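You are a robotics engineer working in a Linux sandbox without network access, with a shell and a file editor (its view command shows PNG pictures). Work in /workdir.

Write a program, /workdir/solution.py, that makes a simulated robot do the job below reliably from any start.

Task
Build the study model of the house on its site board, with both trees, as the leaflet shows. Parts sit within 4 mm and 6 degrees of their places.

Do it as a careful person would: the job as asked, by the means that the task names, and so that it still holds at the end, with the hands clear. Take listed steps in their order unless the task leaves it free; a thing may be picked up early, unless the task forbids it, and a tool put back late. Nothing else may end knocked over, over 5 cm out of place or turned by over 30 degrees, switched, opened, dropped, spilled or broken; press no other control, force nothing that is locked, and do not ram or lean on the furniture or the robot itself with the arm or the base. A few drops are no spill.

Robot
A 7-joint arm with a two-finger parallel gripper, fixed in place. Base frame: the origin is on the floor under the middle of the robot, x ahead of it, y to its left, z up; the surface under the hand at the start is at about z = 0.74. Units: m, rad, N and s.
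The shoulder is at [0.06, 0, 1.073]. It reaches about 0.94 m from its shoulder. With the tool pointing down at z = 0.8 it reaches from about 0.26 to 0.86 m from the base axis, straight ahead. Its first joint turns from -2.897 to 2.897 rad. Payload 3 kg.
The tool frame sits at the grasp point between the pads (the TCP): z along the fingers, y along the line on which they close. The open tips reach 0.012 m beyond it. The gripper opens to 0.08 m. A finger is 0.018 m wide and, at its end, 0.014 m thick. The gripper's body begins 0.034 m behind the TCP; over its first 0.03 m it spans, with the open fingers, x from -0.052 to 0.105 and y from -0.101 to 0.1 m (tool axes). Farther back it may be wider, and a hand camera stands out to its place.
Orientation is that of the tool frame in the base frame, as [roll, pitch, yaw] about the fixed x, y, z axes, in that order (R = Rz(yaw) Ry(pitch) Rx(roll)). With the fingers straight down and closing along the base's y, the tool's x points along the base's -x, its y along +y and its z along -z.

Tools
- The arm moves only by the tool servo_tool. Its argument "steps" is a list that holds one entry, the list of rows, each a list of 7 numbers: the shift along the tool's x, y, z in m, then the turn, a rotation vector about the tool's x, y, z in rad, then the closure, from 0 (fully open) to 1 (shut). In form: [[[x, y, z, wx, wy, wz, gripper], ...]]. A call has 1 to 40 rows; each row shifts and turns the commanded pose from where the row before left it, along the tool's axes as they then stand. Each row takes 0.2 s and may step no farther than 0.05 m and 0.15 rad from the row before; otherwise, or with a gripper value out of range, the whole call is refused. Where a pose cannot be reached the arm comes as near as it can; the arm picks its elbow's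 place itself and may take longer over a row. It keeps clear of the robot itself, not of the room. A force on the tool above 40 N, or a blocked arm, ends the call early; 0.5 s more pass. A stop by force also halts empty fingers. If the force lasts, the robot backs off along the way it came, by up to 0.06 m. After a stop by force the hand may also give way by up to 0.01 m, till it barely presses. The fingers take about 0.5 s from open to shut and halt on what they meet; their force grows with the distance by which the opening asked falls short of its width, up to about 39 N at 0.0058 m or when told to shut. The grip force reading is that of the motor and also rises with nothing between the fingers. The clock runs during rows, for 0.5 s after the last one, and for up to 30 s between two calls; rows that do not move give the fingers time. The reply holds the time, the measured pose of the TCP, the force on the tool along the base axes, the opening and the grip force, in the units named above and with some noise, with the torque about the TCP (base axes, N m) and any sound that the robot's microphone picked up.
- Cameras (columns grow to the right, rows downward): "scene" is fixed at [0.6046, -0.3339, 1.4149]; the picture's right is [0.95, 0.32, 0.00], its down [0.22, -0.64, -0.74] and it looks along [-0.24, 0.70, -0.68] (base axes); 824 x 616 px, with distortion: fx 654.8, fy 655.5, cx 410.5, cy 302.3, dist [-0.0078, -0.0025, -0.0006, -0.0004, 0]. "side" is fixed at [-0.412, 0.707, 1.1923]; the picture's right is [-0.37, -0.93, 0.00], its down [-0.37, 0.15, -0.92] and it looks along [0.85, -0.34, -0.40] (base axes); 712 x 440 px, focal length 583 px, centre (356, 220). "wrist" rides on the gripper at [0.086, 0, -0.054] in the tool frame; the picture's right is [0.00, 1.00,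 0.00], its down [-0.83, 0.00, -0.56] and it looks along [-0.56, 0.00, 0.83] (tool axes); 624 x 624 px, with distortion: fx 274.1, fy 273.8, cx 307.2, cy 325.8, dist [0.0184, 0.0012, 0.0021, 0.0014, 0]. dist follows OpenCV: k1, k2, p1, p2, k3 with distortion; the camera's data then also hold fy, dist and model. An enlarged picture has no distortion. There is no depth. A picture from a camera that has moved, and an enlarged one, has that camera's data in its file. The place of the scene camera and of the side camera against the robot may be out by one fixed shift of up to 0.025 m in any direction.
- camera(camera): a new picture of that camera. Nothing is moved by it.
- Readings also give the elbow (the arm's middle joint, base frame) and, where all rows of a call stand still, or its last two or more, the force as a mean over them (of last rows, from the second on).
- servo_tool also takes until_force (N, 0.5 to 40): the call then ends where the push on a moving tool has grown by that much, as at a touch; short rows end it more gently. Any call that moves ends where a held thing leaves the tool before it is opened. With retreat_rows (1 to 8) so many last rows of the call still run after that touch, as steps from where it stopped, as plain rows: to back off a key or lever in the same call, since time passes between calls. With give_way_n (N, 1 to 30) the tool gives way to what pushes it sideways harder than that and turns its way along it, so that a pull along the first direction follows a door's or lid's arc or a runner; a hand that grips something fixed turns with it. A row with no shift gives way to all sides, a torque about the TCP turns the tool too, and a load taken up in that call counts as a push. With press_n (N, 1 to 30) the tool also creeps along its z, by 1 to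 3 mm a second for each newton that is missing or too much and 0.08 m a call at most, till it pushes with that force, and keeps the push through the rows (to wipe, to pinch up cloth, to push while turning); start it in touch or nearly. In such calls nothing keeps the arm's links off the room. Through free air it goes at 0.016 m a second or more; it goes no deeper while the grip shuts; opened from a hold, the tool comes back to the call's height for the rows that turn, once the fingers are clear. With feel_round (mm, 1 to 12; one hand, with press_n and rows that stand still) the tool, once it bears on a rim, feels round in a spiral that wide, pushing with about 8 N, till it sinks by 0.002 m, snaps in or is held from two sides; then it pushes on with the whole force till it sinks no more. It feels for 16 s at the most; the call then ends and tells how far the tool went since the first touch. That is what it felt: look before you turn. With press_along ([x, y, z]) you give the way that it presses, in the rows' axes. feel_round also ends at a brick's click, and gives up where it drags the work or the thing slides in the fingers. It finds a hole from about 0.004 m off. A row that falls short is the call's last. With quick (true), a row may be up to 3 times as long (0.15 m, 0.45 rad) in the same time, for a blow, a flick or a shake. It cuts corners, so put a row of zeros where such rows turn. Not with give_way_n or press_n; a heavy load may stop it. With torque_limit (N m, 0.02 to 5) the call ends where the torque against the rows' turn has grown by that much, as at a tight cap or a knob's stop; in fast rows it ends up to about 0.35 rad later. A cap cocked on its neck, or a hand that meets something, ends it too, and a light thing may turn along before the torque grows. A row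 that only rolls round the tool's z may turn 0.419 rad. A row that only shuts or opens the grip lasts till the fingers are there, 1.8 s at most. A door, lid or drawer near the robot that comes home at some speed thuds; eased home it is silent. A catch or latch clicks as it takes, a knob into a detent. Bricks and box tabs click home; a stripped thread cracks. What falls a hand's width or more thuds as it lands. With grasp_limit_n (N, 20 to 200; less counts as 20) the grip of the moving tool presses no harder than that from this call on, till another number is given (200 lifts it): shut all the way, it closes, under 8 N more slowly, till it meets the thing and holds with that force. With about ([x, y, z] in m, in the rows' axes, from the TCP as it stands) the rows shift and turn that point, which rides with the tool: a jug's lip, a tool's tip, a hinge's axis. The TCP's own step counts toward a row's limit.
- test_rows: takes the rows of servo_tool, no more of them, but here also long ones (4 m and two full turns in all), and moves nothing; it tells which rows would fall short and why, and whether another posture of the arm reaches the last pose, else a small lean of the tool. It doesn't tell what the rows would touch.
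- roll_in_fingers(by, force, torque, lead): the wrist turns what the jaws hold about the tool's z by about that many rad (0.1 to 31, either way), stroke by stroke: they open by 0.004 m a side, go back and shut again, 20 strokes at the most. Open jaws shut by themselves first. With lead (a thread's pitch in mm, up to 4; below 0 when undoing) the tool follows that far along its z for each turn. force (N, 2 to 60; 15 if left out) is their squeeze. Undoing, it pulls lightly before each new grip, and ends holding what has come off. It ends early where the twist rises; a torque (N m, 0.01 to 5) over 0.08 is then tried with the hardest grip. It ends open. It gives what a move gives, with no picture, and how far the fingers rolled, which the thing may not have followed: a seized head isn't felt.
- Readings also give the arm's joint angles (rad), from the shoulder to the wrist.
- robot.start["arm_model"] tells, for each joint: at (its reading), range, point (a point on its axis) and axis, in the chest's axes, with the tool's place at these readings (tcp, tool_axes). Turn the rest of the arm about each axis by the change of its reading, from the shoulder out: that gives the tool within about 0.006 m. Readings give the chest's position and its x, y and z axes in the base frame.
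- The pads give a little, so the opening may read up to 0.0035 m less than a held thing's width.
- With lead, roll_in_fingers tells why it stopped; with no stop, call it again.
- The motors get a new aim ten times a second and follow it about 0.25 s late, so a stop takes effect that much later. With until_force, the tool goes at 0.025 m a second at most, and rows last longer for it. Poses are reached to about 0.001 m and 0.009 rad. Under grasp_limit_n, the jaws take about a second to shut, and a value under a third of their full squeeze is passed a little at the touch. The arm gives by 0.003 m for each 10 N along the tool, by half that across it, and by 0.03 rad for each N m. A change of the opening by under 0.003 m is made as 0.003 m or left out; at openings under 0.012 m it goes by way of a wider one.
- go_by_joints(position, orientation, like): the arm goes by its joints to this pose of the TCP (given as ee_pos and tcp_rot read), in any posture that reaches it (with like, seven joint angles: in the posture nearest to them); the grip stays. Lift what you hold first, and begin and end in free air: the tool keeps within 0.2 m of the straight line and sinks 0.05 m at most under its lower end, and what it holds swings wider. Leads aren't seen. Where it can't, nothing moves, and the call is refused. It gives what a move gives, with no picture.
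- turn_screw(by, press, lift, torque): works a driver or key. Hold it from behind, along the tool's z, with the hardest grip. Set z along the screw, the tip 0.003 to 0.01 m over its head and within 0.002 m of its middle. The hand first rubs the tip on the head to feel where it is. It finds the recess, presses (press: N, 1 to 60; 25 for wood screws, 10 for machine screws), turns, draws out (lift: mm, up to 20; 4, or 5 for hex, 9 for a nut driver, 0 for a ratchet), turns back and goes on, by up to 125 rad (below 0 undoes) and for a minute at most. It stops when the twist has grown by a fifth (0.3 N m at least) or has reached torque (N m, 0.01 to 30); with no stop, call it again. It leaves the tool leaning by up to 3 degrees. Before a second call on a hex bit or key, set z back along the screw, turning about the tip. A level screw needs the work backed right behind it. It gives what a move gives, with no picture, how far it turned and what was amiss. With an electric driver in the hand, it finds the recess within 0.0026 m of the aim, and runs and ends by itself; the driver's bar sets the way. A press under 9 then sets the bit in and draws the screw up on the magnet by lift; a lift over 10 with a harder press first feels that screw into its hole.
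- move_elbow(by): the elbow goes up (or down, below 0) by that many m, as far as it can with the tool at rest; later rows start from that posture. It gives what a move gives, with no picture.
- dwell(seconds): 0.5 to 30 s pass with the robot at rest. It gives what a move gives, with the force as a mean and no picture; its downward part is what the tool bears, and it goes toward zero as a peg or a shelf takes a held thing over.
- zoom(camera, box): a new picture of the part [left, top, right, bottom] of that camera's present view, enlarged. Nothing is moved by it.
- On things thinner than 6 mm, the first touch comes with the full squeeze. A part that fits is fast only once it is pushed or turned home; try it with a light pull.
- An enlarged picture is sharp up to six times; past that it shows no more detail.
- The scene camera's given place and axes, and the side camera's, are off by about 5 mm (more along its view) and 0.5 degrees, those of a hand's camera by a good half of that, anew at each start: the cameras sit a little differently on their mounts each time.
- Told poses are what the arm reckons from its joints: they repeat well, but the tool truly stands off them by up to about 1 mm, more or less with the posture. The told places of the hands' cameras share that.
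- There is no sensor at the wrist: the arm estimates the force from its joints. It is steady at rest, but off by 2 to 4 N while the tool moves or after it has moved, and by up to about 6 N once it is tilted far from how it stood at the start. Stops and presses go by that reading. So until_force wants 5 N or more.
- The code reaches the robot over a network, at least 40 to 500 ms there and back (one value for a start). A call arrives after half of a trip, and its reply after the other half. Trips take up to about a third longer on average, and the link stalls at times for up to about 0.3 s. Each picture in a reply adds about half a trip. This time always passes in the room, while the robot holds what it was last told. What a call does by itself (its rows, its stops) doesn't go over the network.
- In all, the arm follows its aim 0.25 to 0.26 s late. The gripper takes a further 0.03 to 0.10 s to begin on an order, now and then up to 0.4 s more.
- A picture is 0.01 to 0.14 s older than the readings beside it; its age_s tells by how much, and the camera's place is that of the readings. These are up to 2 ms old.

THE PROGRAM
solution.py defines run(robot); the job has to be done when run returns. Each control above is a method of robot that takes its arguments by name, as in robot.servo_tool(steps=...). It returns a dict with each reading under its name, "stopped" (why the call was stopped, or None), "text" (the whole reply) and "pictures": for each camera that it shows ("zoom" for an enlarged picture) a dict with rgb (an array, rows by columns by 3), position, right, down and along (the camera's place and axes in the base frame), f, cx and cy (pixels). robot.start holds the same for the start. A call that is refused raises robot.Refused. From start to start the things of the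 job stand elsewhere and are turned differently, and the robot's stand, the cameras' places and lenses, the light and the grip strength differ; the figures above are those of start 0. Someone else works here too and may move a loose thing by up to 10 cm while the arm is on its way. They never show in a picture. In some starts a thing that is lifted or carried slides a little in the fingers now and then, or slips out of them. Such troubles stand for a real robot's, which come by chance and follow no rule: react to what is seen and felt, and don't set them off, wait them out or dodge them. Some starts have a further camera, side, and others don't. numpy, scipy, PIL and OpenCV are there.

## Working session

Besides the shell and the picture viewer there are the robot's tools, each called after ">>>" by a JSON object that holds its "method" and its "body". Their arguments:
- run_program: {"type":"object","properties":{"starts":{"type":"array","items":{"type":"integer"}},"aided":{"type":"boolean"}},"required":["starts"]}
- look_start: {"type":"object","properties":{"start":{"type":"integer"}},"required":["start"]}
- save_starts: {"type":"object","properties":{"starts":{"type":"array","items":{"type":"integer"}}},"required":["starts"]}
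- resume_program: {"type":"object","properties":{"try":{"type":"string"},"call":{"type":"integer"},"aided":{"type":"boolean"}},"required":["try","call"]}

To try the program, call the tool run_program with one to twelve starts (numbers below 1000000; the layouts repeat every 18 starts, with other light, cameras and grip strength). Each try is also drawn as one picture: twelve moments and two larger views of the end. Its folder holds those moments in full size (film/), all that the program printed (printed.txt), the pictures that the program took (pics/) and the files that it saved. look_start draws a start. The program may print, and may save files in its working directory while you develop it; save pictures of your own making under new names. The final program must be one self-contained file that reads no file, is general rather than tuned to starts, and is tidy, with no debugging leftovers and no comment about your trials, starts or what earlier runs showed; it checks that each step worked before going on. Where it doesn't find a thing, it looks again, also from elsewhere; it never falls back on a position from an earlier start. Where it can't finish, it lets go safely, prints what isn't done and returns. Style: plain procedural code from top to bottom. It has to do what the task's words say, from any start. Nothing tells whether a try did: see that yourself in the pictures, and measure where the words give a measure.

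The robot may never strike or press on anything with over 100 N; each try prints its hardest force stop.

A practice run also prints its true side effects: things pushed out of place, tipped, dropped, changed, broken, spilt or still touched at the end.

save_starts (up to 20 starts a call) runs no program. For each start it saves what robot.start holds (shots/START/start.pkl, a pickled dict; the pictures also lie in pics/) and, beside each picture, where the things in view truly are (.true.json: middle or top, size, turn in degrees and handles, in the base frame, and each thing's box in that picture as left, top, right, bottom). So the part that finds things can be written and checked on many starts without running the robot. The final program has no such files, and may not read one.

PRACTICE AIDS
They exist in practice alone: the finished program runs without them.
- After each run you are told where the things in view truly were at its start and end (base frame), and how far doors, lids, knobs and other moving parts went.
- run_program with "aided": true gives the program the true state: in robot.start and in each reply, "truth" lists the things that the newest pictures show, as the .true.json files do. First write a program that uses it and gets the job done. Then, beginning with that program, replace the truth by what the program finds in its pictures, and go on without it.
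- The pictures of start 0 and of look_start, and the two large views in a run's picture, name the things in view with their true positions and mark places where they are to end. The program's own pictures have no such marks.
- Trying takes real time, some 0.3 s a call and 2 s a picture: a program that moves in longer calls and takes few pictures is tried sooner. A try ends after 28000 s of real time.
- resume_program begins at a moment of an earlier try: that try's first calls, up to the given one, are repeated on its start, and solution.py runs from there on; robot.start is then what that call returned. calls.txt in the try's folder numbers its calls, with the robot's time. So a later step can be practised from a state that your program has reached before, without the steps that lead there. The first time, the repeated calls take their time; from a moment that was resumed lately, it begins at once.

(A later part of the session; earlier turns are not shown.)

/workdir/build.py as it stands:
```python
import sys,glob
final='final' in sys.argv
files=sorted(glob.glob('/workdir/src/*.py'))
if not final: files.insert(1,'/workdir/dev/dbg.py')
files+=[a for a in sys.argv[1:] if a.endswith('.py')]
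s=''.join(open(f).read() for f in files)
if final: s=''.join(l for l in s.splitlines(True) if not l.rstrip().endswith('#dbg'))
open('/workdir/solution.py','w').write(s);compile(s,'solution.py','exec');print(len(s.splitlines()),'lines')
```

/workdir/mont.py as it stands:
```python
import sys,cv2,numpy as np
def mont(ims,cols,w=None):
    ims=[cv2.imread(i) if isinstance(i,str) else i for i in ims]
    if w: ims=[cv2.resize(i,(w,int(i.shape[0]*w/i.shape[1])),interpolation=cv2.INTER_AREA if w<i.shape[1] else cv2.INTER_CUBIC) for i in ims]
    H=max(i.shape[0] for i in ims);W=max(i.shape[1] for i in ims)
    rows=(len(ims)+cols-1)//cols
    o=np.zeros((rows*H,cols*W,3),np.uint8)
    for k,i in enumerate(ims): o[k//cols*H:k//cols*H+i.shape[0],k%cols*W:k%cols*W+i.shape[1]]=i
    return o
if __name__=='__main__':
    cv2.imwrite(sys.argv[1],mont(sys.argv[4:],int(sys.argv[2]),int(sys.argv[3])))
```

```bash
cd /workdir; python3 build.py; cat dev/dbg.py; cat an; cat dev/run_drop.py; cat dev/off.py; nproc; ls runs | tail -20
```

```text
1876 lines


import pickle, time  #dbg
np.set_printoptions(precision=2, suppress=True, linewidth=200)  #dbg
T0 = time.time()  #dbg
def note(job, *words):  #dbg
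    with open("log.txt", "a") as f: print("%4.0f %5.1f #%d" % (time.time() - T0, job["reading"]["time_s"], job.get("count", 0)), *[round(float(w), 2) if isinstance(w, (float, np.floating)) else w for w in words], file=f)  #dbg
def pack(view):  #dbg
    return dict(view, image=cv2.imencode(".png", (view["image"] * 255).round().astype(np.uint8))[1])  #dbg
def dump(job, name, views, **more):  #dbg
    with open("%03d_%s.pkl" % (job.get("count", 0), name), "wb") as f: pickle.dump(({k: v for k, v in job.items() if k != "robot"}, [pack(v) for v in views], more), f)  #dbg
def true_slide(job):  #dbg
    tr, part = job.get("truth"), job["held"]  #dbg
    tr = tr.get("things", []) if isinstance(tr, dict) else tr  #dbg
    c = apply(where(part), SHAPES[part["kind"]]["middle"])  #dbg
    near = [t for t in tr or [] if "centre" in t and part["kind"].split()[0] in t["name"] and norm(t["centre"] - c) < 0.03]  #dbg
    return "TRUE %s" % (job["hand"][:3, :3].T @ (near[0]["centre"] - c) * 1000).round(1) if near else ""  #dbg
SCORES = []  #dbg
#!/bin/bash
for d in runs/$1*; do r=$(basename $d); echo "== $r"; ./lg $r | awk '/=== step/{s=$4" "$5} /SETBACK|BLOCKED|SLID|REVIEW|STOP|ASIDE|NO HOLD/{print "[" s "] " $0}' | uniq | cut -c1-${2:-150}; done

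DROPPED = set()
_move = move
RNG = np.random.default_rng(int(time.time()))
def move(job, poses, stride=0.048, free_air=True, **options):
    part = job["held"]
    if part and free_air and id(part) not in DROPPED and stride > 0.011 and not options:
        rows = rows_through(job, poses, stride)
        if RNG.random() < 0.3 or stride == 0.015:
            DROPPED.add(id(part))
            rows = rows[:RNG.integers(1, min(len(rows), 38) + 1)]
            job["closure"] = max(0, 1 - (part["width"] + 0.003) / WIDEST)
            rows.append([0.0] * 6 + [job["closure"]])
            reply = job["robot"].servo_tool(steps=[rows])
            note(job, "FORCED DROP", part["kind"], np.array(reply["ee_pos"]) * 1000)
            take_reading(job, dict(reply, opening=0.0, stopped="dropped"))
    _move(job, poses, stride, free_air, **options)
_look_for = look_for
def look_for(job, thing):
    try:
        _look_for(job, thing)
    finally:
        c = apply(where(thing), SHAPES[thing["kind"]]["middle"])
        note(job, "LOCATED", thing["kind"], thing["found"], c * 1000, "tilt", np.degrees(np.arccos(np.clip(where(thing)[2, 2], -1, 1))), "TRUE", [(t["centre"], t["tilt"]) for t in job.get("truth") or [] if thing["kind"].split()[0] in t["name"] and norm(t["centre"] - c) < 0.08])
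SKIP = set()
_open = open_steps
def open_steps(job):
    out = []
    for n in _open(job):
        if set(STEPS[n][5]) & SKIP: SKIP.add(n)
        if n not in SKIP: out.append(n)
    return out
def run(robot):
    job = new_job(robot)
    survey(job)
    actions = [0] * len(STEPS)
    while open_steps(job) and time.time() - T0 < LIMIT:
        number = open_steps(job)[0]
        actions[number] += 1
        note(job, "=== step", number, STEPS[number][0], actions[number])
        ok = attempt(job, work_on, number)
        if not ok and (actions[number] >= 6 or "not found" in str(job["trouble"]) or "no hold" in str(job["trouble"])):
            SKIP.add(number); dump(job, "skip", [], number=number)
            print("skip", number, job["trouble"])
            for t in list(job["things"]):
                if t["kind"] == PARTS[number] and t["step"] is None and not t["found"]: job["things"] = [x for x in job["things"] if x is not t]
    attempt(job, free_hand); attempt(job, stand_back)
    print("actions", actions, "time", round(time.time() - T0), "pics", job["count"])
LIMIT = 2400
import sys,glob,json,os;sys.path[:0]=['/workdir']
from mont import mont
_f=sorted(glob.glob('/workdir/src/*.py'));_f.insert(1,'/workdir/dev/dbg.py')
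for _x in _f: exec(compile(open(_x).read(),_x,'exec'))
def note(job,*w): print('   ',*[round(float(x),2) if isinstance(x,(float,np.floating)) else x for x in w])
def dump(*a,**k): pass
KN={'site board':'site board','window wall':'window wall','red wall':'red wall','blue wall':'blue wall','model column':'column','model staircase':'staircase','long floor slab':'long slab','terrace slab':'terrace slab','notched wall':'notched wall','roof beam':'beam','roof slab':'roof'}
def truth(s):
    th={}
    for f in glob.glob(f'/workdir/shots/{s%18}/pics/*.true.json'):
        for t in json.load(open(f))['things']: th[(t['name'],tuple(t['centre']))]=t
    return [(KN[t['name']],shift(*t['centre'][:2],t['foot_top_z'][0])@turn(z=np.radians(t['yaw']))) for t in th.values()]
def load(f):
    job,views,more=pickle.load(open(f,'rb'))
    for v in views: v['image']=cv2.imdecode(v['image'],1).astype('f4')/255
    job.setdefault("refuted",[]);return job,views,more
def draw(view,things,others=None,k=1):
    im=(view['image'][...,::-1]*255).astype('u1').copy()
    if k>1: im=cv2.resize(im,None,fx=k,fy=k,interpolation=cv2.INTER_CUBIC)
    for t in things:
        l=outline(view,t,others or things)
        for q,c in zip(l['pixels'],l['vague']): cv2.circle(im,tuple((((q+.5)*k-.5)*16).round().astype(int)),13,(255,0,0) if c else (0,0,255),-1,cv2.LINE_AA,4)
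    return im
class Fake:
    Refused=ValueError
    def __init__(s,n): s.start=pickle.load(open(f'/workdir/shots/{n}/start.pkl','rb'))
    def zoom(s,camera,box): return {'pictures':{'zoom':s.start['pictures'][camera]}}
    def test_rows(s,steps): return {}
2
027_start44
028_start45
029_start42
030_start42
032_start36
032_start38
032_start40
032_start41
032_start46
032_start47
034_start41
035_start41
036_start37
036_start42
036_start48
036_start49
036_start50
036_start51
036_start52
036_start53
```

```bash
cd /workdir; cat src/d_fit.py src/f_see.py
```

```text
# ---------------------------------------------------------------- fitting shapes to pictures
#
# A link is a pose with an uncertainty. The pose of a thing or a camera is the product of a chain of links.
# A thing is {"kind", "chain"}; a view is a picture with the chain of its camera.

def link(T, sigma=(0, 0, 0, 0, 0, 0)):
    return {"T": T.copy(), "prior": T.copy(), "sigma": np.array(sigma, float)}


def where(item):
    T = np.eye(4)
    for one in item["chain"]:
        T = T @ one["T"]
    return T


def project(view, points):
    local = apply(inv(where(view)), points)
    depth = np.maximum(local[..., 2], 1e-4)
    return local[..., :2] / depth[..., None] * view["f"] + view["centre"], depth


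def in_picture(view, pixels, border=2):
    height, width = view["size"]
    return np.all((pixels > border) & (pixels < [width - 1 - border, height - 1 - border]), axis=-1)


def sample(image, pixels):
    pixels = np.clip(pixels, -9999, 9999).astype(np.float32)
    return cv2.remap(image, pixels[..., 0], pixels[..., 1], cv2.INTER_LINEAR, borderMode=cv2.BORDER_REPLICATE)


def ray_spans(boxes, start, rays):
    """Where each ray enters and leaves each box, as fractions of its length."""
    rays = np.where(np.abs(rays) < 1e-9, 1e-9, rays)
    a = (boxes[:, 0] - start) / rays[:, None]
    b = (boxes[:, 1] - start) / rays[:, None]
    return np.minimum(a, b).max(2), np.maximum(a, b).min(2)


def hidden(eye, points, solids):
    """Tells which points are hidden from the eye by the solids, a list of (shape, pose, margin)."""
    covered = np.zeros(len(points), bool)
    for shape, T, margin in solids:
        start = apply(inv(T), eye)
        rays = (points - eye) @ T[:3, :3]
        length = norm(rays, axis=1)
        part = np.clip(rays @ (shape["middle"] - start) / length ** 2, 0, 1)
        near = norm(start + part[:, None] * rays - shape["middle"], axis=1) < shape["radius"] + abs(margin)
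        if not near.any():
            continue
        rays, length = rays[near], length[near]
        boxes = list(shape["boxes"])
        for x, y, radius, low, high in shape["rods"]:
            half = radius * (0.9 if margin > 0 else 0.68)
            boxes.append(np.array([[x - half, y - half, low], [x + half, y + half, high]]))
        enter, leave = ray_spans(np.array(boxes) + [[-margin], [margin]], start, rays)
        leave = np.minimum(leave, 1 - (0.3 * MM + 2 * max(margin, 0)) / length[:, None])
        hit = (enter < leave) & (enter > 0)
        if len(shape["cuts"]) and margin <= 0:
            cut_enter, cut_leave = ray_spans(shape["cuts"] + [[margin], [-margin]], start, rays)
            hit &= ~((cut_enter[:, None] <= enter[..., None]) & (cut_leave[:, None] >= leave[..., None])).any(2)
        hit = hit.any(1)
        for height, radius in shape["balls"]:
            part = np.clip(rays @ (height * UP - start) / length ** 2, 0, 1)
            hit |= norm((start + part[:, None] * rays - height * UP) / OVAL, axis=1) < radius + margin
        covered[near] |= hit
    return covered


def solids_for(view, thing, others):
    """All that may hide a part of the thing in this view: itself, the other things and the robot."""
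    solids = [(SHAPES[thing["kind"]], where(thing), -0.1 * MM)]
    solids += [(SHAPES[other["kind"]], where(other), 0.4 * MM) for other in others if other is not thing]
    return solids + view["robot"]


def outline(view, thing, others):
    """The samples of a thing's edges that the view shows, with their pixels and outward normals there."""
    shape, T, camera = SHAPES[thing["kind"]], where(thing), where(view)
    eye = apply(inv(T), camera[:3, 3])
    rows = shape["edges"]
    for height, radius in shape["balls"]:
        towards = (eye - height * UP) / OVAL
        sine = radius / norm(towards)
        side = unit(np.cross(towards, [0.6, 0.8, 0.01]))
        axes = np.array([side, np.cross(unit(towards), side), unit(towards)])
        out = (ring(48) * np.sqrt(1 - sine ** 2) + sine * UP) @ axes
        rim = edge_rows(out * radius * OVAL + height * UP, np.cross(axes[2], out) * OVAL, axes[2], out - axes[2],
                        0, "leaf", True)
        rows = np.vstack([rows, rim])
    sight = unit(eye - rows[:, :3])
    first, second = (sight * rows[:, 6:9]).sum(1), (sight * rows[:, 9:12]).sum(1)
    crease = (first > 0) & (second > 0)
    keep = ((first > 0) | (second > 0)) & ~(crease & (rows[:, 14] > 0))
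    share = np.where(crease, 0.5, (first > 0) == (first + second > 0))[:, None]
    local = rows[:, :3] - rows[:, 12:13] * (share * rows[:, 6:9] + (1 - share) * rows[:, 9:12])
    points = apply(T, local)
    pixels, depth = project(view, points)
    keep &= in_picture(view, pixels, 3)
    keep[keep] = ~hidden(camera[:3, 3], apply(T, rows[keep, :3]), solids_for(view, thing, others))
    rows, points, pixels, scale = rows[keep], points[keep], pixels[keep], view["f"] / depth[keep]
    along = project(view, points + 0.1 * MM * rows[:, 3:6] @ T[:3, :3].T)[0] - pixels
    outward = project(view, points + 0.1 * MM * (rows[:, 6:9] + rows[:, 9:12]) @ T[:3, :3].T)[0] - pixels
    normal = unit(along)[:, ::-1] * [1, -1]
    normal *= np.where((normal * outward).sum(1) < 0, -1, 1)[:, None]
    return {"local": local[keep], "pixels": pixels, "normal": normal, "along": along * 10, "scale": scale,
            "crease": crease[keep], "vague": crease[keep] * rows[:, 12], "colour": rows[:, 13].astype(int),
            "edge": np.unique(rows[:, 15], return_inverse=True)[1]}


def find_edges(view, line, reach):
    """Looks across each edge sample for steps in colour. Adds the best few offsets and their strengths."""
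    span = np.maximum(reach * line["scale"], 2.5)
    stride = max(0.5, span.max() / 40)
    count = int(span.max() / stride) + 5
    offsets = np.arange(-count, count + 1) * stride
    across = line["pixels"][:, None] + offsets[:, None] * line["normal"][:, None]
    profile = sum(sample(view["image"], across + k * line["along"][:, None]) for k in np.linspace(-0.8, 0.8, 7)) / 7
    profile = cv2.GaussianBlur(profile, (7, 1), 1.2)
    slope = norm(profile[:, 2:] - profile[:, :-2], axis=2) * max(1.0, 1.3 / stride)
    before, middle, after = slope[:, :-2], slope[:, 1:-1], slope[:, 2:]
    places = offsets[2:-2] + 0.5 * stride * (after - before) / np.maximum(2 * middle - before - after, 1e-6)
    strength = np.where((middle > before) & (middle >= after) & (np.abs(places) < span[:, None]), middle, 0)
    strength = np.maximum(strength - 0.004, 0)
    quality = strength / (strength + 0.015) * np.sqrt(strength / (strength.max(1, keepdims=True) + 1e-9))
    best = np.arange(len(places))[:, None], np.argsort(-quality, axis=1)[:, :4]
    inner = profile[best[0], np.maximum(best[1] + 2 - max(2, int(2 / stride)), 0)]
    own = np.maximum(likeness(view, inner, line["colour"][:, None]), line["crease"][:, None])
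    line.update(offsets=places[best], strength=strength[best], quality=quality[best] * (0.25 + 0.75 * own))
    return line


def edge_equations(view, thing, line, free, width):
    """The weighted linear equations that pull the thing's outline onto the edges found in one view.

    Light and blur shift an edge as a whole, so its samples share one error besides their own.
    """
    camera = where(view)
    points = apply(where(thing), line["local"])
    pixels, depth = project(view, points)
    misses = line["offsets"] - ((pixels - line["pixels"]) * line["normal"]).sum(1)[:, None]
    tolerance = np.hypot(0.5, (width + line["vague"]) * line["scale"])[:, None]
    weights = line["quality"] / (1 + (misses / tolerance) ** 2) ** 2
    chosen = (np.arange(len(points)), weights.argmax(1))
    sigma = np.hypot(0.8, (0.15 * MM + width + 0.5 * line["vague"]) * line["scale"])
    weight = np.sqrt(weights[chosen] * np.minimum(norm(line["along"], axis=1) / (MM * line["scale"]), 1)) / sigma
    pull = np.c_[line["normal"] * view["f"], -((pixels - view["centre"]) * line["normal"]).sum(1)]
    pull = pull / depth[:, None] @ camera[:3, :3].T
    jacobian = np.zeros((len(points), 6 * len(free)))
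    for sign, chain in ((1, thing["chain"]), (-1, view["chain"])):
        frame = np.eye(4)
        for one in chain:
            frame = frame @ one["T"]
            for number in (k for k, other in enumerate(free) if other is one):
                moment = np.cross(points - frame[:3, 3], pull)
                jacobian[:, 6 * number:6 * number + 6] += sign * np.c_[pull @ frame[:3, :3], moment @ frame[:3, :3]]
    rows = np.c_[jacobian, misses[chosen]] * weight[:, None]
    members = (line["edge"] == np.arange(line["edge"].max() + 1)[:, None]) * weight
    total = (members @ weight)[line["edge"]] + 1e-12
    shared = np.hypot(0.2, (0.1 * MM + 0.3 * line["vague"]) * line["scale"])
    rows -= ((1 - 1 / np.sqrt(1 + shared ** 2 * total)) * weight / total)[:, None] * (members @ rows)[line["edge"]]
    return rows[:, :-1], rows[:, -1]


def fit(views, things, free, others, reaches):
    """Moves the free links until the things' outlines lie on the views' edges. Returns their covariance."""
    stiffness = np.concatenate([1 / np.maximum(one["sigma"], 1e-7) ** 2 for one in free])
    for reach in reaches:
        lines = [(view, thing, outline(view, thing, others)) for view in views for thing in things]
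        lines = [(view, thing, find_edges(view, line, reach * MM)) for view, thing, line in lines if len(line["local"])]
        for width in (0.6, 0.4, 0.25, 0.15, 0.15):
            matrix = np.diag(stiffness)
            vector = stiffness * np.concatenate([to_six(inv(one["T"]) @ one["prior"]) for one in free])
            for view, thing, line in lines:
                jacobian, misses = edge_equations(view, thing, line, free, width * reach * MM)
                matrix += jacobian.T @ jacobian
                vector += jacobian.T @ misses
            for one, step in zip(free, np.linalg.solve(matrix, vector).reshape(-1, 6)):
                one["T"] = one["T"] @ from_six(step)
    return inv(matrix)



# ---------------------------------------------------------------- taking pictures

def told_camera(picture):
    axes = np.c_[picture["right"], picture["down"], picture["along"]]
    return pose(Rotation.from_matrix(axes).as_matrix(), picture["position"])


def bare_view(job, name, picture):
    chain = [job["hand_link"], job["mount"]] if name == "wrist" else [job["fixed"][name]]
    return {"name": name, "chain": chain, "f": picture["f"], "centre": np.array([picture["cx"], picture["cy"]]) - 0.5,
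            "size": picture["rgb"].shape[:2], "robot": robot_solids(job)}


def look(job, name, points=None):
    """A list with a new view of that camera, enlarged round the points; it is empty if they are out of sight."""
    whole = bare_view(job, name, job["robot"].start["pictures"][name])
    size = np.array(whole["size"][::-1])
    box = np.r_[0, 0, size]
    if points is not None:
        pixels = project(whole, points)[0]
        pixels = pixels[in_picture(whole, pixels)]
        if not len(pixels):
            return []
        extent = size * np.clip(((np.ptp(pixels, axis=0) + 24) / size).max(), 1 / 6, 1)
        corner = np.clip((pixels.min(0) + pixels.max(0) - extent) / 2, 0, size - extent)
        box = np.r_[corner, corner + extent]
    reply = job["robot"].zoom(camera=name, box=[int(edge) for edge in box])
    picture = reply["pictures"]["zoom"]
    if name == "wrist":
        told = told_camera(picture) @ inv(job["told_mount"])
        told[:3, 3] = (told[:3, 3] + job["hand"][:3, 3]) / 2
        job["hand"] = told
        job["hand_link"].update(link(told, HAND_SIGMA))
    view = bare_view(job, name, picture)
    if name != "wrist":
        view["chain"].append(link(np.eye(4), (0.3 * MM, 0.3 * MM, 0, 0.0005, 0.0005, 0.0005)))
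    view["image"] = picture["rgb"].astype(np.float32) / 255
    if points is None:
        job["casts"][name] = colour_cast(view["image"])
    view["cast"] = job["casts"][name]
    job["count"] = view["number"] = job.get("count", 0) + 1; job["truth"] = reply.get("truth")  #dbg
    return [view]


def view_links(views):
    """For each view, the link that takes up the error in its camera's place."""
    return [view["chain"][view["name"] != "wrist"] for view in views]


def around(thing, margin):
    """The corners of the thing's bounds, grown by the margin."""
    return apply(where(thing), solid(SHAPES[thing["kind"]]["bounds"] + [[-margin], [margin]])["corners"])


# ---------------------------------------------------------------- finding things

def hues(rgb):
    return np.log(rgb + np.float32(0.03)) @ TO_HUES


def colour_cast(image):
    """The colour that the board would have in this picture, judged by the green table."""
    colours = hues(image[::4, ::4]).reshape(-1, 3)
    green = colours[(colours[:, 0] < -0.09) & (colours[:, 1] < -0.04)]
    return np.median(green, axis=0) - COLOURS["table"][:3] if len(green) > 500 else np.array([0.13, -0.24, -0.45])


def likeness(view, rgb, colour):
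    """How well colours in a view match a colour of the kit, from 0 to 1. Burnt-out channels may be any brighter."""
    model = np.array(list(COLOURS.values()), np.float32)[colour]
    wanted = model[..., :3] + np.float32(view["cast"])
    miss = np.log(rgb + np.float32(0.03)) - wanted @ inv(TO_HUES)
    burnt = rgb > 0.92
    shade = np.maximum(np.maximum(miss[..., :1], miss[..., 1:2]), miss[..., 2:])
    shade = np.where(burnt[..., :1] & burnt[..., 1:2] & burnt[..., 2:], np.maximum(shade, 0), shade)
    miss = np.where(burnt, shade, miss) @ TO_HUES / model[..., 3:]
    return 1 / (1 + (np.einsum("...i,...i", miss, miss) / 6) ** 3)


def known(job):
    return [thing for thing in job["things"] if thing["found"]]


def colour_match(views, thing, others):
    """How well the colours on the thing's visible faces match the kit's, from 0 to 1."""
    skin, T, matches = SHAPES[thing["kind"]]["skin"], where(thing), [0.7]
    points = apply(T, skin[:, :3])
    for view in views:
        eye, pixels = where(view)[:3, 3], project(view, points)[0]
        keep = ((unit(eye - points) * (skin[:, 3:6] @ T[:3, :3].T)).sum(1) > 0.25) & in_picture(view, pixels)
        keep[keep] = ~hidden(eye, points[keep], solids_for(view, thing, others))
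        matches += list(likeness(view, sample(view["image"], pixels[None])[0][keep], skin[keep, 6].astype(int)))
    return min(1.0, np.mean(matches) / 0.7)


def agreement(views, thing, others):
    """How well the views' edges bear out the thing's pose, from 0 to 1, and what share of its edges they show."""
    edges = [np.array([[0, 0.3]])]
    for view in views:
        line = outline(view, thing, others)
        if len(line["local"]):
            find_edges(view, line, 1.5 * MM)
            tolerance = np.hypot(1.0, 0.5 * MM * line["scale"])[:, None]
            needed = np.maximum(0.03, line["strength"].max(1, keepdims=True) / 2.5)
            hits = (np.minimum(line["strength"] / needed, 1) ** 2 / (1 + (line["offsets"] / tolerance) ** 4)).max(1)
            burnt = sample(view["image"], line["pixels"][None])[0].min(1) > 0.92
            weights = np.maximum(np.bincount(line["edge"])[line["edge"]], 4) ** -0.5
            edges.append(np.c_[hits, weights][(line["vague"] == 0) & ~(burnt & (hits < 0.8))])
    hits, weights = np.vstack(edges).T
    return float(np.average(hits, weights=weights)), max(map(len, edges)) / len(SHAPES[thing["kind"]]["edges"])


def silhouette(view, lumps):
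    """A mask of the pixels that convex lumps of points cover."""
    mask = np.zeros(view["size"], np.uint8)
    for lump in lumps:
        pixels, depth = project(view, lump)
        if depth.min() > 1 * MM:
            cv2.fillConvexPoly(mask, cv2.convexHull(np.clip(pixels, -9999, 9999).round().astype(np.int32)), 1)
    return cv2.dilate(mask, np.ones((3, 3), np.uint8)) > 0


def strange_edges(job, view):
    """For each pixel, how near it is to sharp edges that belong to no known thing, from 0 to 1."""
    def slope(blur):
        smooth = cv2.GaussianBlur(view["image"], (0, 0), blur)
        return np.hypot(*(norm(cv2.Sobel(smooth, -1, k, 1 - k), axis=2) for k in (0, 1)))

    camera = where(view)
    millimetre = MM * view["f"] * abs(camera[2, 2]) / (camera[2, 3] - job["table"])
    fine, coarse = (slope(factor * max(0.7, 0.6 * millimetre)) for factor in (1, 2.5))
    edges = np.clip((fine - 1.2 * coarse) / (2 * np.quantile(fine, 0.3) + 0.004) - 0.8, 0, 1)
    for thing in known(job):
        line = outline(view, thing, known(job))
        for pixel, scale in zip(line["pixels"].round().astype(int).tolist(), line["scale"]):
            cv2.circle(edges, pixel, round(1.5 + 2 * MM * scale), 0, -1)
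    return np.minimum(6 * cv2.GaussianBlur(edges, (0, 0), 4 * millimetre), 1)


def backdrop(job, view):
    """For each pixel: how far the known things account for it, and the height below which they may hide a thing."""
    accounted, heights = np.zeros((2, *view["size"]), np.float32)
    for thing in known(job):
        for colour, lumps in SHAPES[thing["kind"]]["lumps"].items():
            mask = silhouette(view, [apply(where(thing), lump) for lump in lumps])
            match = likeness(view, view["image"][mask], list(COLOURS).index(colour))
            accounted[mask] = np.maximum(accounted[mask], match)
            heights[mask] = np.maximum(heights[mask], (match > 0.5) * around(thing, 0)[:, 2].max())
    if "covered" not in view:
        rows, columns = np.mgrid[2:view["size"][0]:4, 2:view["size"][1]:4]
        rays = np.c_[(np.c_[columns.ravel(), rows.ravel()] - view["centre"]) / view["f"], np.ones(rows.size)]
        robot = hidden(where(view)[:3, 3], apply(where(view), 2 * rays), view["robot"]).reshape(rows.shape)
        view["covered"] = cv2.resize(robot.astype(np.float32), view["size"][::-1]) > 0.3
        view["strange"] = strange_edges(job, view)
        view["table"] = likeness(view, view["image"], TABLE)
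    return accounted * (1 - view["strange"]), heights + np.float32(9) * view["covered"]


def probes(shape, step):
    """Points just inside and just outside of a shape, with their colours and their weights in a search."""
    edges = shape["edges"][shape["edges"][:, 12] > 0]
    round_skin = shape["skin"][np.abs(shape["skin"][:, 3:6]).max(1) < 0.99]
    outer = np.vstack([np.c_[edges[:, :3] + step * (edges[:, 6:9] + edges[:, 9:12]), edges[:, 13]],
                       np.c_[round_skin[:, :3] + 1.4 * step * round_skin[:, 3:6], round_skin[:, 6]]])
    outer = outer[~inside(shape, outer[:, :3], step / 2)]
    inner = np.c_[shape["skin"][:, :3] - 1.5 * MM * shape["skin"][:, 3:6], shape["skin"][:, 6]]
    shares = {colour: np.sqrt(np.mean(inner[:, 3] == colour)) for colour in np.unique(inner[:, 3])}
    rows = []
    for colour, share in shares.items():
        for points, sign in ((inner, 1), (outer, -1)):
            chosen = np.random.default_rng(0).permutation(points[points[:, 3] == colour])[:int(110 * share) + 4]
            rows += [np.r_[row, sign * share / sum(shares.values()) / len(chosen)] for row in chosen]
    return np.array(rows)


def evidence(view, accounted, heights, colour):
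    """For each pixel: how much it speaks for the colour, how much it has to say, and above which height."""
    own = likeness(view, view["image"], colour) * (1 - accounted)
    weight = np.minimum(own + view["table"] + 0.25 + 0.5 * accounted, 1)
    return np.dstack([cv2.blur(np.dstack([weight * own, weight]), (3, 3)), heights])


def top_grid(job, cell):
    """The corner of a grid over the table, and a mask of its cells that lie on the top."""
    corner = job["top"].min(0) - 0.1
    mask = np.zeros(((job["top"].max(0) + 0.1 - corner) / cell).astype(int), np.uint8)
    return corner, cv2.fillConvexPoly(mask, ((job["top"] - corner) / cell)[:, ::-1].astype(np.int32), 1)


def level_map(views, evidences, corner, cell, size, height):
    """How far the views agree on a colour in each cell of a level grid."""
    plane = np.array([[0, cell, corner[0]], [cell, 0, corner[1]], [0, 0, height], [0, 0, 1]])
    total = np.zeros((*size, 2), np.float32)
    for view, image in zip(views, evidences):
        lens = np.array([[view["f"], 0, view["centre"][0]], [0, view["f"], view["centre"][1]], [0, 0, 1]])
        votes = cv2.warpPerspective(image, lens @ inv(where(view))[:3] @ plane, size[::-1],
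                                    flags=cv2.WARP_INVERSE_MAP | cv2.INTER_LINEAR)
        total += votes[..., :2] * (votes[..., 2:] < height)
    return ((total[..., 0] + 0.1) / (total[..., 1] + 0.3)) ** 2


def find_top(job, views):
    """Learns the outline of the table's top."""
    cell = 5 * MM
    corner, mask = top_grid(job, cell)
    evidences = [evidence(view, *backdrop(job, view), TABLE) for view in views]
    green = level_map(views, evidences, corner, cell, mask.shape, job["table"]) > 0.5
    green = cv2.morphologyEx(green.astype(np.uint8), cv2.MORPH_OPEN, np.ones((7, 7), np.uint8))
    if green.sum() * cell ** 2 > 0.2:
        job["top"] = cv2.convexHull(np.argwhere(green).astype(np.int32))[:, 0] * cell + corner


def search(job, kind, views, stances, count):
    """The likeliest poses of a thing, by where the views agree on its colours.

    A stance is a pose over the table and the angle by which that may be turned about the vertical.
    """
    shape = SHAPES[kind]
    cell = float(np.clip(np.median(np.ptp(shape["bounds"], axis=0)) / 22, 3.5 * MM, 10 * MM))
    corner, top = top_grid(job, cell)
    rows = probes(shape, 1.3 * cell)
    colours = rows[:, 3].astype(int)
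    evidences = {colour: [evidence(view, *backdrop(job, view), colour) for view in views] for colour in set(colours)}

    @functools.lru_cache(maxsize=None)
    def layer(colour, level):
        return level_map(views, evidences[colour], corner, cell, top.shape, job["table"] + level * cell)

    results = []
    for rest, sweep in stances:
        centre = apply(rest, shape["centre"])
        rest = shift(-centre[0], -centre[1]) @ rest
        points = apply(rest, rows[:, :3]) / cell
        stack = [layer(colour, round(level)).ravel() for colour, level in zip(colours, points[:, 2])]
        presence = np.max([layer(colour, round(centre[2] / cell)) for colour in evidences], axis=0)
        seeds = np.flatnonzero(cv2.dilate(presence, np.ones((7, 7), np.uint8)) * top > 0.3)
        places = np.c_[np.unravel_index(seeds, top.shape)] * cell + corner
        for yaw in spaced(0, sweep, 1.3 / norm(points[:, :2], axis=1).max()) if len(seeds) else ():
            offsets = apply(turn(z=yaw), points)[:, :2].round().astype(int) @ [top.shape[1], 1]
            score = sum(weight * one.take(seeds + offset, mode="clip")
                        for one, offset, weight in zip(stack, offsets, rows[:, 4].tolist()))
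            for _ in range(3):
                best = score.argmax()
                results.append((score[best], shift(*places[best], job["table"]) @ turn(z=yaw) @ rest))
                score[np.abs(places - places[best]).max(1) < 0.03] = -1
    return best_few(kind, results, count, 4 * cell)


def search_freely(job, kind, views, middle, radius):
    """The likeliest poses of a thing that may lie any way round near a place: a swarm of guesses climbs the evidence."""
    shape, cell, random = SHAPES[kind], 3 * MM, np.random.default_rng(0)
    corner, size = np.r_[middle[:2] - radius, job["table"] - 2 * cell], (int(2 * radius / cell),) * 2
    rows = probes(shape, 1.5 * cell)
    colours, layers = np.unique(rows[:, 3].astype(int), return_inverse=True)
    grid = []
    for colour in colours:
        evidences = [evidence(view, *backdrop(job, view), colour) for view in views]
        grid.append(np.dstack([level_map(views, evidences, corner, cell, size, corner[2] + k * cell) * (k > 1)
                               for k in range(60)]))
    grid = np.array(grid)
    chances = grid.max(0).astype(float).ravel() ** 4
    places = np.c_[np.unravel_index(random.choice(len(chances), 1500, p=chances / chances.sum()), grid.shape[1:])] * 1.0
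    turns, scores = Rotation.random(1500, 0).as_matrix(), np.full(1500, -1.0)
    for spread in np.geomspace(0.5, 0.03, 90):
        new_turns = Rotation.from_rotvec(random.normal(0, spread, (1500, 3))).as_matrix() @ turns
        new_places = places + random.normal(0, 0.5 * spread * shape["radius"] / cell, (1500, 3))
        cells = (new_turns @ (rows[:, :3] - shape["centre"]).T / cell + new_places[..., None]).round().astype(int)
        new_scores = grid.take(np.ravel_multi_index((layers, *cells.transpose(1, 0, 2)), grid.shape, "clip")) @ rows[:, 4]
        better = new_scores > scores
        turns[better], places[better], scores[better] = new_turns[better], new_places[better], new_scores[better]
    poses = [pose(R, corner + place * cell) @ shift(*-shape["centre"]) for R, place in zip(turns, places)]
    return best_few(kind, zip(scores, poses), 8, 3 * cell)


def best_few(kind, results, count, distance):
    """Of pairs of a score and a pose, the best poses that lie well apart."""
    chosen = []
    for score, T in sorted(results, key=lambda result: -result[0]):
        if score > 0.08 and len(chosen) < count and all(apart(kind, T, other) > distance for other in chosen):
            chosen.append(T)
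            SCORES.append(round(float(score), 2))  #dbg
    return chosen


def twins(kind, T):
    """The poses in which a thing looks just as it does in this one."""
    count = SHAPES[kind]["symmetry"]
    return [T @ turn(z=2 * PI * k / count) for k in range(count)]


def apart(kind, T, other):
    """How far a thing's corners lie from each other in two poses, at the most."""
    corners = solid(SHAPES[kind]["bounds"])["corners"]
    return min(norm(apply(twin, corners) - apply(other, corners), axis=1).max() for twin in twins(kind, T))
```

```bash
cd /workdir; for s in 48 49 50 52 53 42; do echo "== $s"; cat runs/036_start$s/printed.txt | cut -c1-200; ls runs/036_start$s/*skip* ; done; cat v2.py; cat lg
```

```text
== 48
skip 4 the hand finds no hold on the column
actions [2, 4, 5, 2, 6, 6, 2, 3, 0, 4, 0, 0, 0, 0, 0, 3, 2] time 2180 pics 434
runs/036_start48/222_skip.pkl
== 49
skip 3 the hand finds no hold on the column
skip 7 the staircase is not where it was seen
skip 16 the hand finds no hold on the tree
actions [4, 2, 2, 3, 2, 2, 2, 6, 0, 5, 0, 0, 0, 0, 0, 3, 1] time 1438 pics 284
runs/036_start49/103_skip.pkl
runs/036_start49/199_skip.pkl
runs/036_start49/284_skip.pkl
== 50
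skip 2 the hand finds no hold on the window wall
skip 16 a tree was not found
actions [2, 2, 2, 2, 2, 5, 2, 2, 2, 3, 4, 2, 2, 4, 2, 2, 2] time 2285 pics 444
runs/036_start50/075_skip.pkl
runs/036_start50/444_skip.pkl
== 52
skip 9 the hand finds no hold on the terrace slab
skip 14 a roof was not found
skip 10 the arm fell short
actions [4, 3, 2, 2, 3, 2, 2, 2, 2, 2, 6, 2, 2, 4, 2, 2, 4] time 2434 pics 482
runs/036_start52/236_skip.pkl
runs/036_start52/345_skip.pkl
runs/036_start52/482_skip.pkl
== 53
skip 2 a window wall was not found
skip 7 a staircase was not found
skip 9 the arm was stopped (stopped in row 2: the force on the tool changed by as much as was asked; the commanded pose now lies on the row's line, as far along as the tool got)
skip 10 the arm was stopped (stopped in row 2: the force on the tool changed by as much as was asked; the commanded pose now lies on the row's line, as far along as the tool got)
skip 11 the arm was stopped (stopped in row 2: the force on the tool changed by as much as was asked; the commanded pose now lies on the row's line, as far along as the tool got)
skip 15 the arm was stopped (stopped in row 2: the force on the tool changed by as much as was asked; the commanded pose now lies on the row's line, as far along as the tool got)
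skip 16 the arm was stopped (stopped in row 2: the force on the tool changed by as much as was asked; the commanded pose now lies on the row's line, as far along as the tool got)
actions [3, 6, 2, 7, 4, 5, 2, 2, 2, 6, 6, 6, 0, 0, 0, 6, 6] time 2291 pics 484
runs/036_start53/130_skip.pkl
runs/036_start53/362_skip.pkl
runs/036_start53/406_skip.pkl
runs/036_start53/430_skip.pkl
runs/036_start53/448_skip.pkl
runs/036_start53/466_skip.pkl
runs/036_start53/484_skip.pkl
== 42
skip 15 the hand finds no hold on the tree
actions [4, 5, 2, 2, 7, 6, 2, 2, 2, 2, 2, 2, 3, 4, 2, 2, 1] time 2291 pics 481
runs/036_start42/467_skip.pkl
exec(open('dev/off.py').read())
# usage: v2.py cols run/prefix[:views][@kind] ... ; crops round the kind's nearest thing if given
ims=[]
for a in sys.argv[2:]:
    a,_,kind=a.partition('@');f,_,sel=a.partition(':');raw='r' in sel;sel=sel.replace('r','')
    job,V,m=load(sorted(glob.glob(f'runs/{f}*.pkl'))[0])
    K=[t for t in job['things'] if t['chain']]
    for i,v in enumerate(V):
        if sel and str(i) not in sel: continue
        k=3 if kind else 1
        im=draw(v,[] if raw else K,k=k)
        if kind:
            t=min([t for t in K if t['kind'].startswith(kind)],key=lambda t:norm(where(t)[:3,3]-job['hand'][:3,3]))
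            p=project(v,around(t,.012))[0]*k;c=(p.min(0)+p.max(0))/2;r=np.ptp(p,axis=0).max()/2
            im=cv2.getRectSubPix(im,(int(2*r),int(2*r)),tuple(c))
        ims.append(im)
for i,im in enumerate(ims): cv2.imwrite(f'/tmp/v{i}.png',im)
n=int(sys.argv[1])
os.system('python3 mont.py /tmp/o.png %d %d '%(n,min(700,1500//n))+' '.join(f'/tmp/v{i}.png' for i in range(len(ims))))
#!/bin/bash
sed -E 's/(grip|fit [a-z ]+ (\[[^]]*\])?) \[([0-9. ]{14})[^]]+\]/\1 [\3..]/; s/([0-9]\.[0-9])[0-9]([] ])/&/g' runs/$1/log.txt | tr -s ' ' | sed -E 's/\[ /[/g; s/^ ?[0-9]+ [0-9.]+ #/#/'
```

```bash
cd /workdir; for x in 48:222 49:103 49:284 50:075 52:236 42:467; do s=${x%:*}; n=${x#*:}; echo "== $x"; ls runs/036_start$s/*_lost.pkl | sed 's/.*\///' | awk -v n=$n '{if (substr($0,1,3)+0<=n+0) l=$0} END{print l}'; ./lg 036_start$s | awk -v n=$n '{k=substr($1,2)+0; if (k>=n-3 && k<=n) print}' | grep -E "LOCATED|NO HOLD|hold|SETBACK" | cut -c1-200 | uniq -c | head -8; done
```

```text
== 48:222
214_lost.pkl
      1 #220 hold column 1 7 9.35 at [-11.05 -0.16 53.8 ] w 12.0 pick [0.64 -1.42 0.01 -0.01] put [0.65 -1.66 0. 0. ]
      1 #222 NO HOLD column (4, 421) 0 0
      1 #222 NO HOLD column (4, 729) 0 0
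      1 #222 hold column 23 36 7.91 at [-10.19 0. 59.26] w 12.0 pick [0.65 1.47 -0. 0.79] put [0.65 -1.79 -0. -0.79]
     26 #222 NO HOLD column (192, 421) 421 0
      1 #222 SETBACK the hand finds no hold on the column
      1 #222 NO HOLD column (4, 729) 0 0
      1 #222 hold column 1 1 6.72 at [-10.46 0. 56.16] w 12.0 pick [0.65 1.47 -0. 0.79] put [0.51 -0.2 -0. -0.79]
== 49:103
103_lost.pkl
      1 #103 LOCATED column True [258.34 518.12 746.25] tilt 90.19 TRUE [([0.258, 0.518, 0.746], 90)]
      1 #103 NO HOLD column (4, 915) 31 0
     26 #103 NO HOLD column (192, 915) 915 0
      1 #103 SETBACK the hand finds no hold on the column
      1 #103 hold column 1 1 0.51 at [0. 0. 61.74] w 12.0 pick [0.59 -0.29 -0. -0. ] put [0.49 -2.87 0. 0. ]
== 49:284
270_lost.pkl
      1 #284 NO HOLD tree (24, 48) 12 0
     26 #284 NO HOLD tree (288, 48) 24 0
      1 #284 SETBACK the hand finds no hold on the tree
== 50:075
075_lost.pkl
      1 #75 LOCATED window wall True [291.04 708.51 757.4 ] tilt 113.35 TRUE [([0.291, 0.709, 0.758], 113)]
      1 #75 NO HOLD window wall (2, 0) 0 0
     26 #75 NO HOLD window wall (192, 0) 0 0
      1 #75 SETBACK the hand finds no hold on the window wall
      1 #75 hold column 1 1 0.51 at [0. 0. 61.74] w 12.0 pick [0.69 -0.74 -0. -0. ] put [0.56 0.03 0. 0. ]
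== 52:236
236_lost.pkl
      1 #236 LOCATED terrace slab True [359.03 406.97 776.21] tilt 28.34 TRUE [([0.359, 0.407, 0.776], 28)]
      1 #236 NO HOLD terrace slab (1, 1180) 1180 0
     26 #236 NO HOLD terrace slab (192, 1180) 656 0
      1 #236 SETBACK the hand finds no hold on the terrace slab
      1 #236 hold notched wall 1 1 0.05 at [-0. 0. 50.01] w 12.0 pick [0.62 -0.88 -0. -0. ] put [0.58 -2.98 -0. -0. ]
== 42:467
467_lost.pkl
      1 #467 LOCATED tree True [541.24 258.58 770.98] tilt 77.9 TRUE []
      1 #467 NO HOLD tree (24, 90) 22 0
      4 #467 NO HOLD tree (288, 90) 54 0
      1 #467 SETBACK the hand finds no hold on the tree
      1 #467 hold tree 4 4 0.02 at [-0. -0. 63.5] w 36.0 pick [0.75 1.35 -0. -0.01] put [0.44 0.99 0. -0. ]
```

```bash
cd /workdir; python3 v2.py 3 036_start48/214_lost:1 036_start49/103_lost:1 036_start49/270_lost:1 036_start50/075_lost:1 036_start52/236_lost:1 036_start42/467_lost:1; ./lg 036_start49 | awk '{k=substr($1,2)+0; if (k>=268) print}' | cut -c1-170 | uniq | head -30; ./lg 036_start48 | awk '{k=substr($1,2)+0; if (k>=210 && k<=222) print}' | cut -c1-170 | uniq | head -30
```

```text
#270 fit tree [0.7, 0.62, 0.6] [0.99 0.98 0.27] [152.6 548.95 744.8 ] up [0.87 0.45 0.21]
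#270 LOCATED tree True [150.66 511.97 752.88] tilt 77.69 TRUE []
#270 NO HOLD tree (24, 48) 12 0
#270 hold tree 2 9 4.39 at [2.9 1.67 62.36] w 36.0 pick [0.5 -3.3 -0.05 0.7 ] put [0.54 1.45 -0. -0.65]
#273 follow tree 0.98 [-0.34 0.18 -0.62 -0.76 0.21 -0.11]
#273 closed 33.9 41.8 [-0.9, -3.0, 1.3] [-0.17 -0.26 0.16 -1.74 -5.89 2.86]
#276 grip [0.98 0.98 0.63..] [-0.04 -0.09 -0.22 1.13 -0.62 -4.03] best [0.03 -0.28 -1.4 ] 
#276 hold tree 1 19 2.14 at [2.57 1.4 62.13] w 36.0 pick [0.52 -1.42 -0.05 0.7 ] put [0.54 1.45 -0. -0.66]
#277 grip [0.96 0.96 0.96] [0.12 -0.07 -0.29 2.67 -1.47 -1.69] best [0.22 -0.34 -4.32] 
#278 grip [0.97 0.97 0.97] [-0.03 -0.05 -0.23 3.11 -1.77 -2.96] best [0.18 -0.28 -18.97] 
#280 gauge [-0.22 0.19 16.07 -2.2 1.59 -0.99] board [0.08 -0.05 0.05] [0.94 0.94 0.94 0.95 0.98 0.97]
#280 settle 5 [0.03 -0.1 0.01]
#280 lower 15.66 left -0.34 4.0:0.3,0.0,3.7 F0 6.3:0.4,0.0,6.2 F0 8.6:0.3,0.1,8.7 F1 10.8:-0.1,-0.3,10.9 F0 13.1:-0.3,-0.2,13.1 F2 15.4:-0.1,-0.3,15.8 F2 17.7:-0.1,-0.3,1
#282 confirm 15 0.96 rival 0.96 1.07 [-0.12 -0.16 -0.17]
#284 confirm 15 0.96 rival 0.94 1.67 [-0.11 -0.24 -0.31]
#284 === step 16 tree 1
#284 HOME [2.28 -1.02 -1.15 2.45 -0.92 1.39 0.12] [0.3 -0.42 0.6 2.52 0.27 1. -0.81]
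#284 NO HOLD tree (24, 48) 12 0
#284 NO HOLD tree (288, 48) 24 0
#284 SETBACK the hand finds no hold on the tree
#284 HOME [0.3 -0.42 0.59 2.52 0.28 0.99 -0.82] [0.87 -0.35 0.05 2.53 0.02 0.96 -0.62]
#214 fit column [0.44, 0.4, 0.4] [0.81 0.81 0.81] [602.89 359.94 764.51] up [-1. 0.01 -0. ]
#214 follow site board 0.8 [-0.33 0.01 0.12 -3.47 0.63 0.82]
#214 follow blue wall 0.77 [-0.1 0.01 -0.5 -0.88 0.74 0.7 ]
#214 LOCATED column True [628.37 334.01 764.5 ] tilt 90.01 TRUE [([0.629, 0.333, 0.764], 90)]
#214 short: 14 row 8, 9, 10, 11, 12, 13 (row 8: the arm is stretched; short by 0.002 m and 0.122 rad; another posture of the arm reaches the last pose)
#214 short: 13 row 8, 9 (row 8: the arm is stretched; short by 0.004 m and 0.175 rad; another posture of the arm reaches the last pose)
#214 short: 14 row 8, 9, 10, 11, 12, 13, 14 (row 8: the arm is stretched; short by 0.003 m and 0.314 rad; another posture of the arm reaches the last pose)
#214 NO HOLD column (4, 2181) 212 73
#214 short: 14 row 8, 9, 10, 11, 12, 13 (row 8: the arm is stretched; short by 0.002 m and 0.122 rad; another posture of the arm reaches the last pose)
#214 short: 13 row 8, 9 (row 8: the arm is stretched; short by 0.004 m and 0.122 rad; another posture of the arm reaches the last pose)
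#214 short: 14 row 8, 9, 10, 11, 12, 13, 14 (row 8: the arm is stretched; short by 0.003 m and 0.297 rad; another posture of the arm reaches the last pose)
#214 hold column 345 4 11.19 at [-10. 0. 53.08] w 12.0 pick [0.66 -1.84 0.01 -0. ] put [0.65 -1.66 -0. 0. ]
#214 ASIDE column
#216 follow beam 0.78 [0.33 -0.1 -0.88 1.43 -1.3 2.24]
#217 follow column 0.95 [-0.03 0.53 0.97 0.21 0.48 -0.23]
#217 closed 11.1 43.7 [2.0, 0.6, -2.0] [0.07 0.34 0.01 -0.3 -1.39 1.76]
#220 grip [0.95 0.96 0.32..] [0.16 -0.11 0.27 -0.6 0.84 0.2 ] best [-0.65 1.06 -5.94] TRUE [-0.1 -0.2 -0.2]
#220 hold column 1 7 9.35 at [-11.05 -0.16 53.8 ] w 12.0 pick [0.64 -1.42 0.01 -0.01] put [0.65 -1.66 0. 0. ]
#221 grip [0.96 0.97 0.97] [-0.71 -0.17 1.01 -2.37 -4.79 1.2 ] best [0.26 0.06 6.75] TRUE [1.4 -0. -0.2]
#221 lower 4.07 left -0.53 4.0:0.0,0.2,4.0 F-1 5.0:0.1,0.1,4.4 F-0 6.1:0.0,-0.2,4.6 F3
#222 follow column 0.98 [-0.44 -0.16 0.09 -3.01 1.05 0.01]
#222 === step 4 column 6
#222 NO HOLD column (4, 421) 0 0
#222 NO HOLD column (4, 729) 0 0
#222 hold column 23 36 7.91 at [-10.19 0. 59.26] w 12.0 pick [0.65 1.47 -0. 0.79] put [0.65 -1.79 -0. -0.79]
#222 NO HOLD column (192, 421) 421 0
#222 SETBACK the hand finds no hold on the column
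#222 === step 5 column 1
#222 NO HOLD column (4, 729) 0 0
#222 hold column 1 1 6.72 at [-10.46 0. 56.16] w 12.0 pick [0.65 1.47 -0. 0.79] put [0.51 -0.2 -0. -0.79]
```

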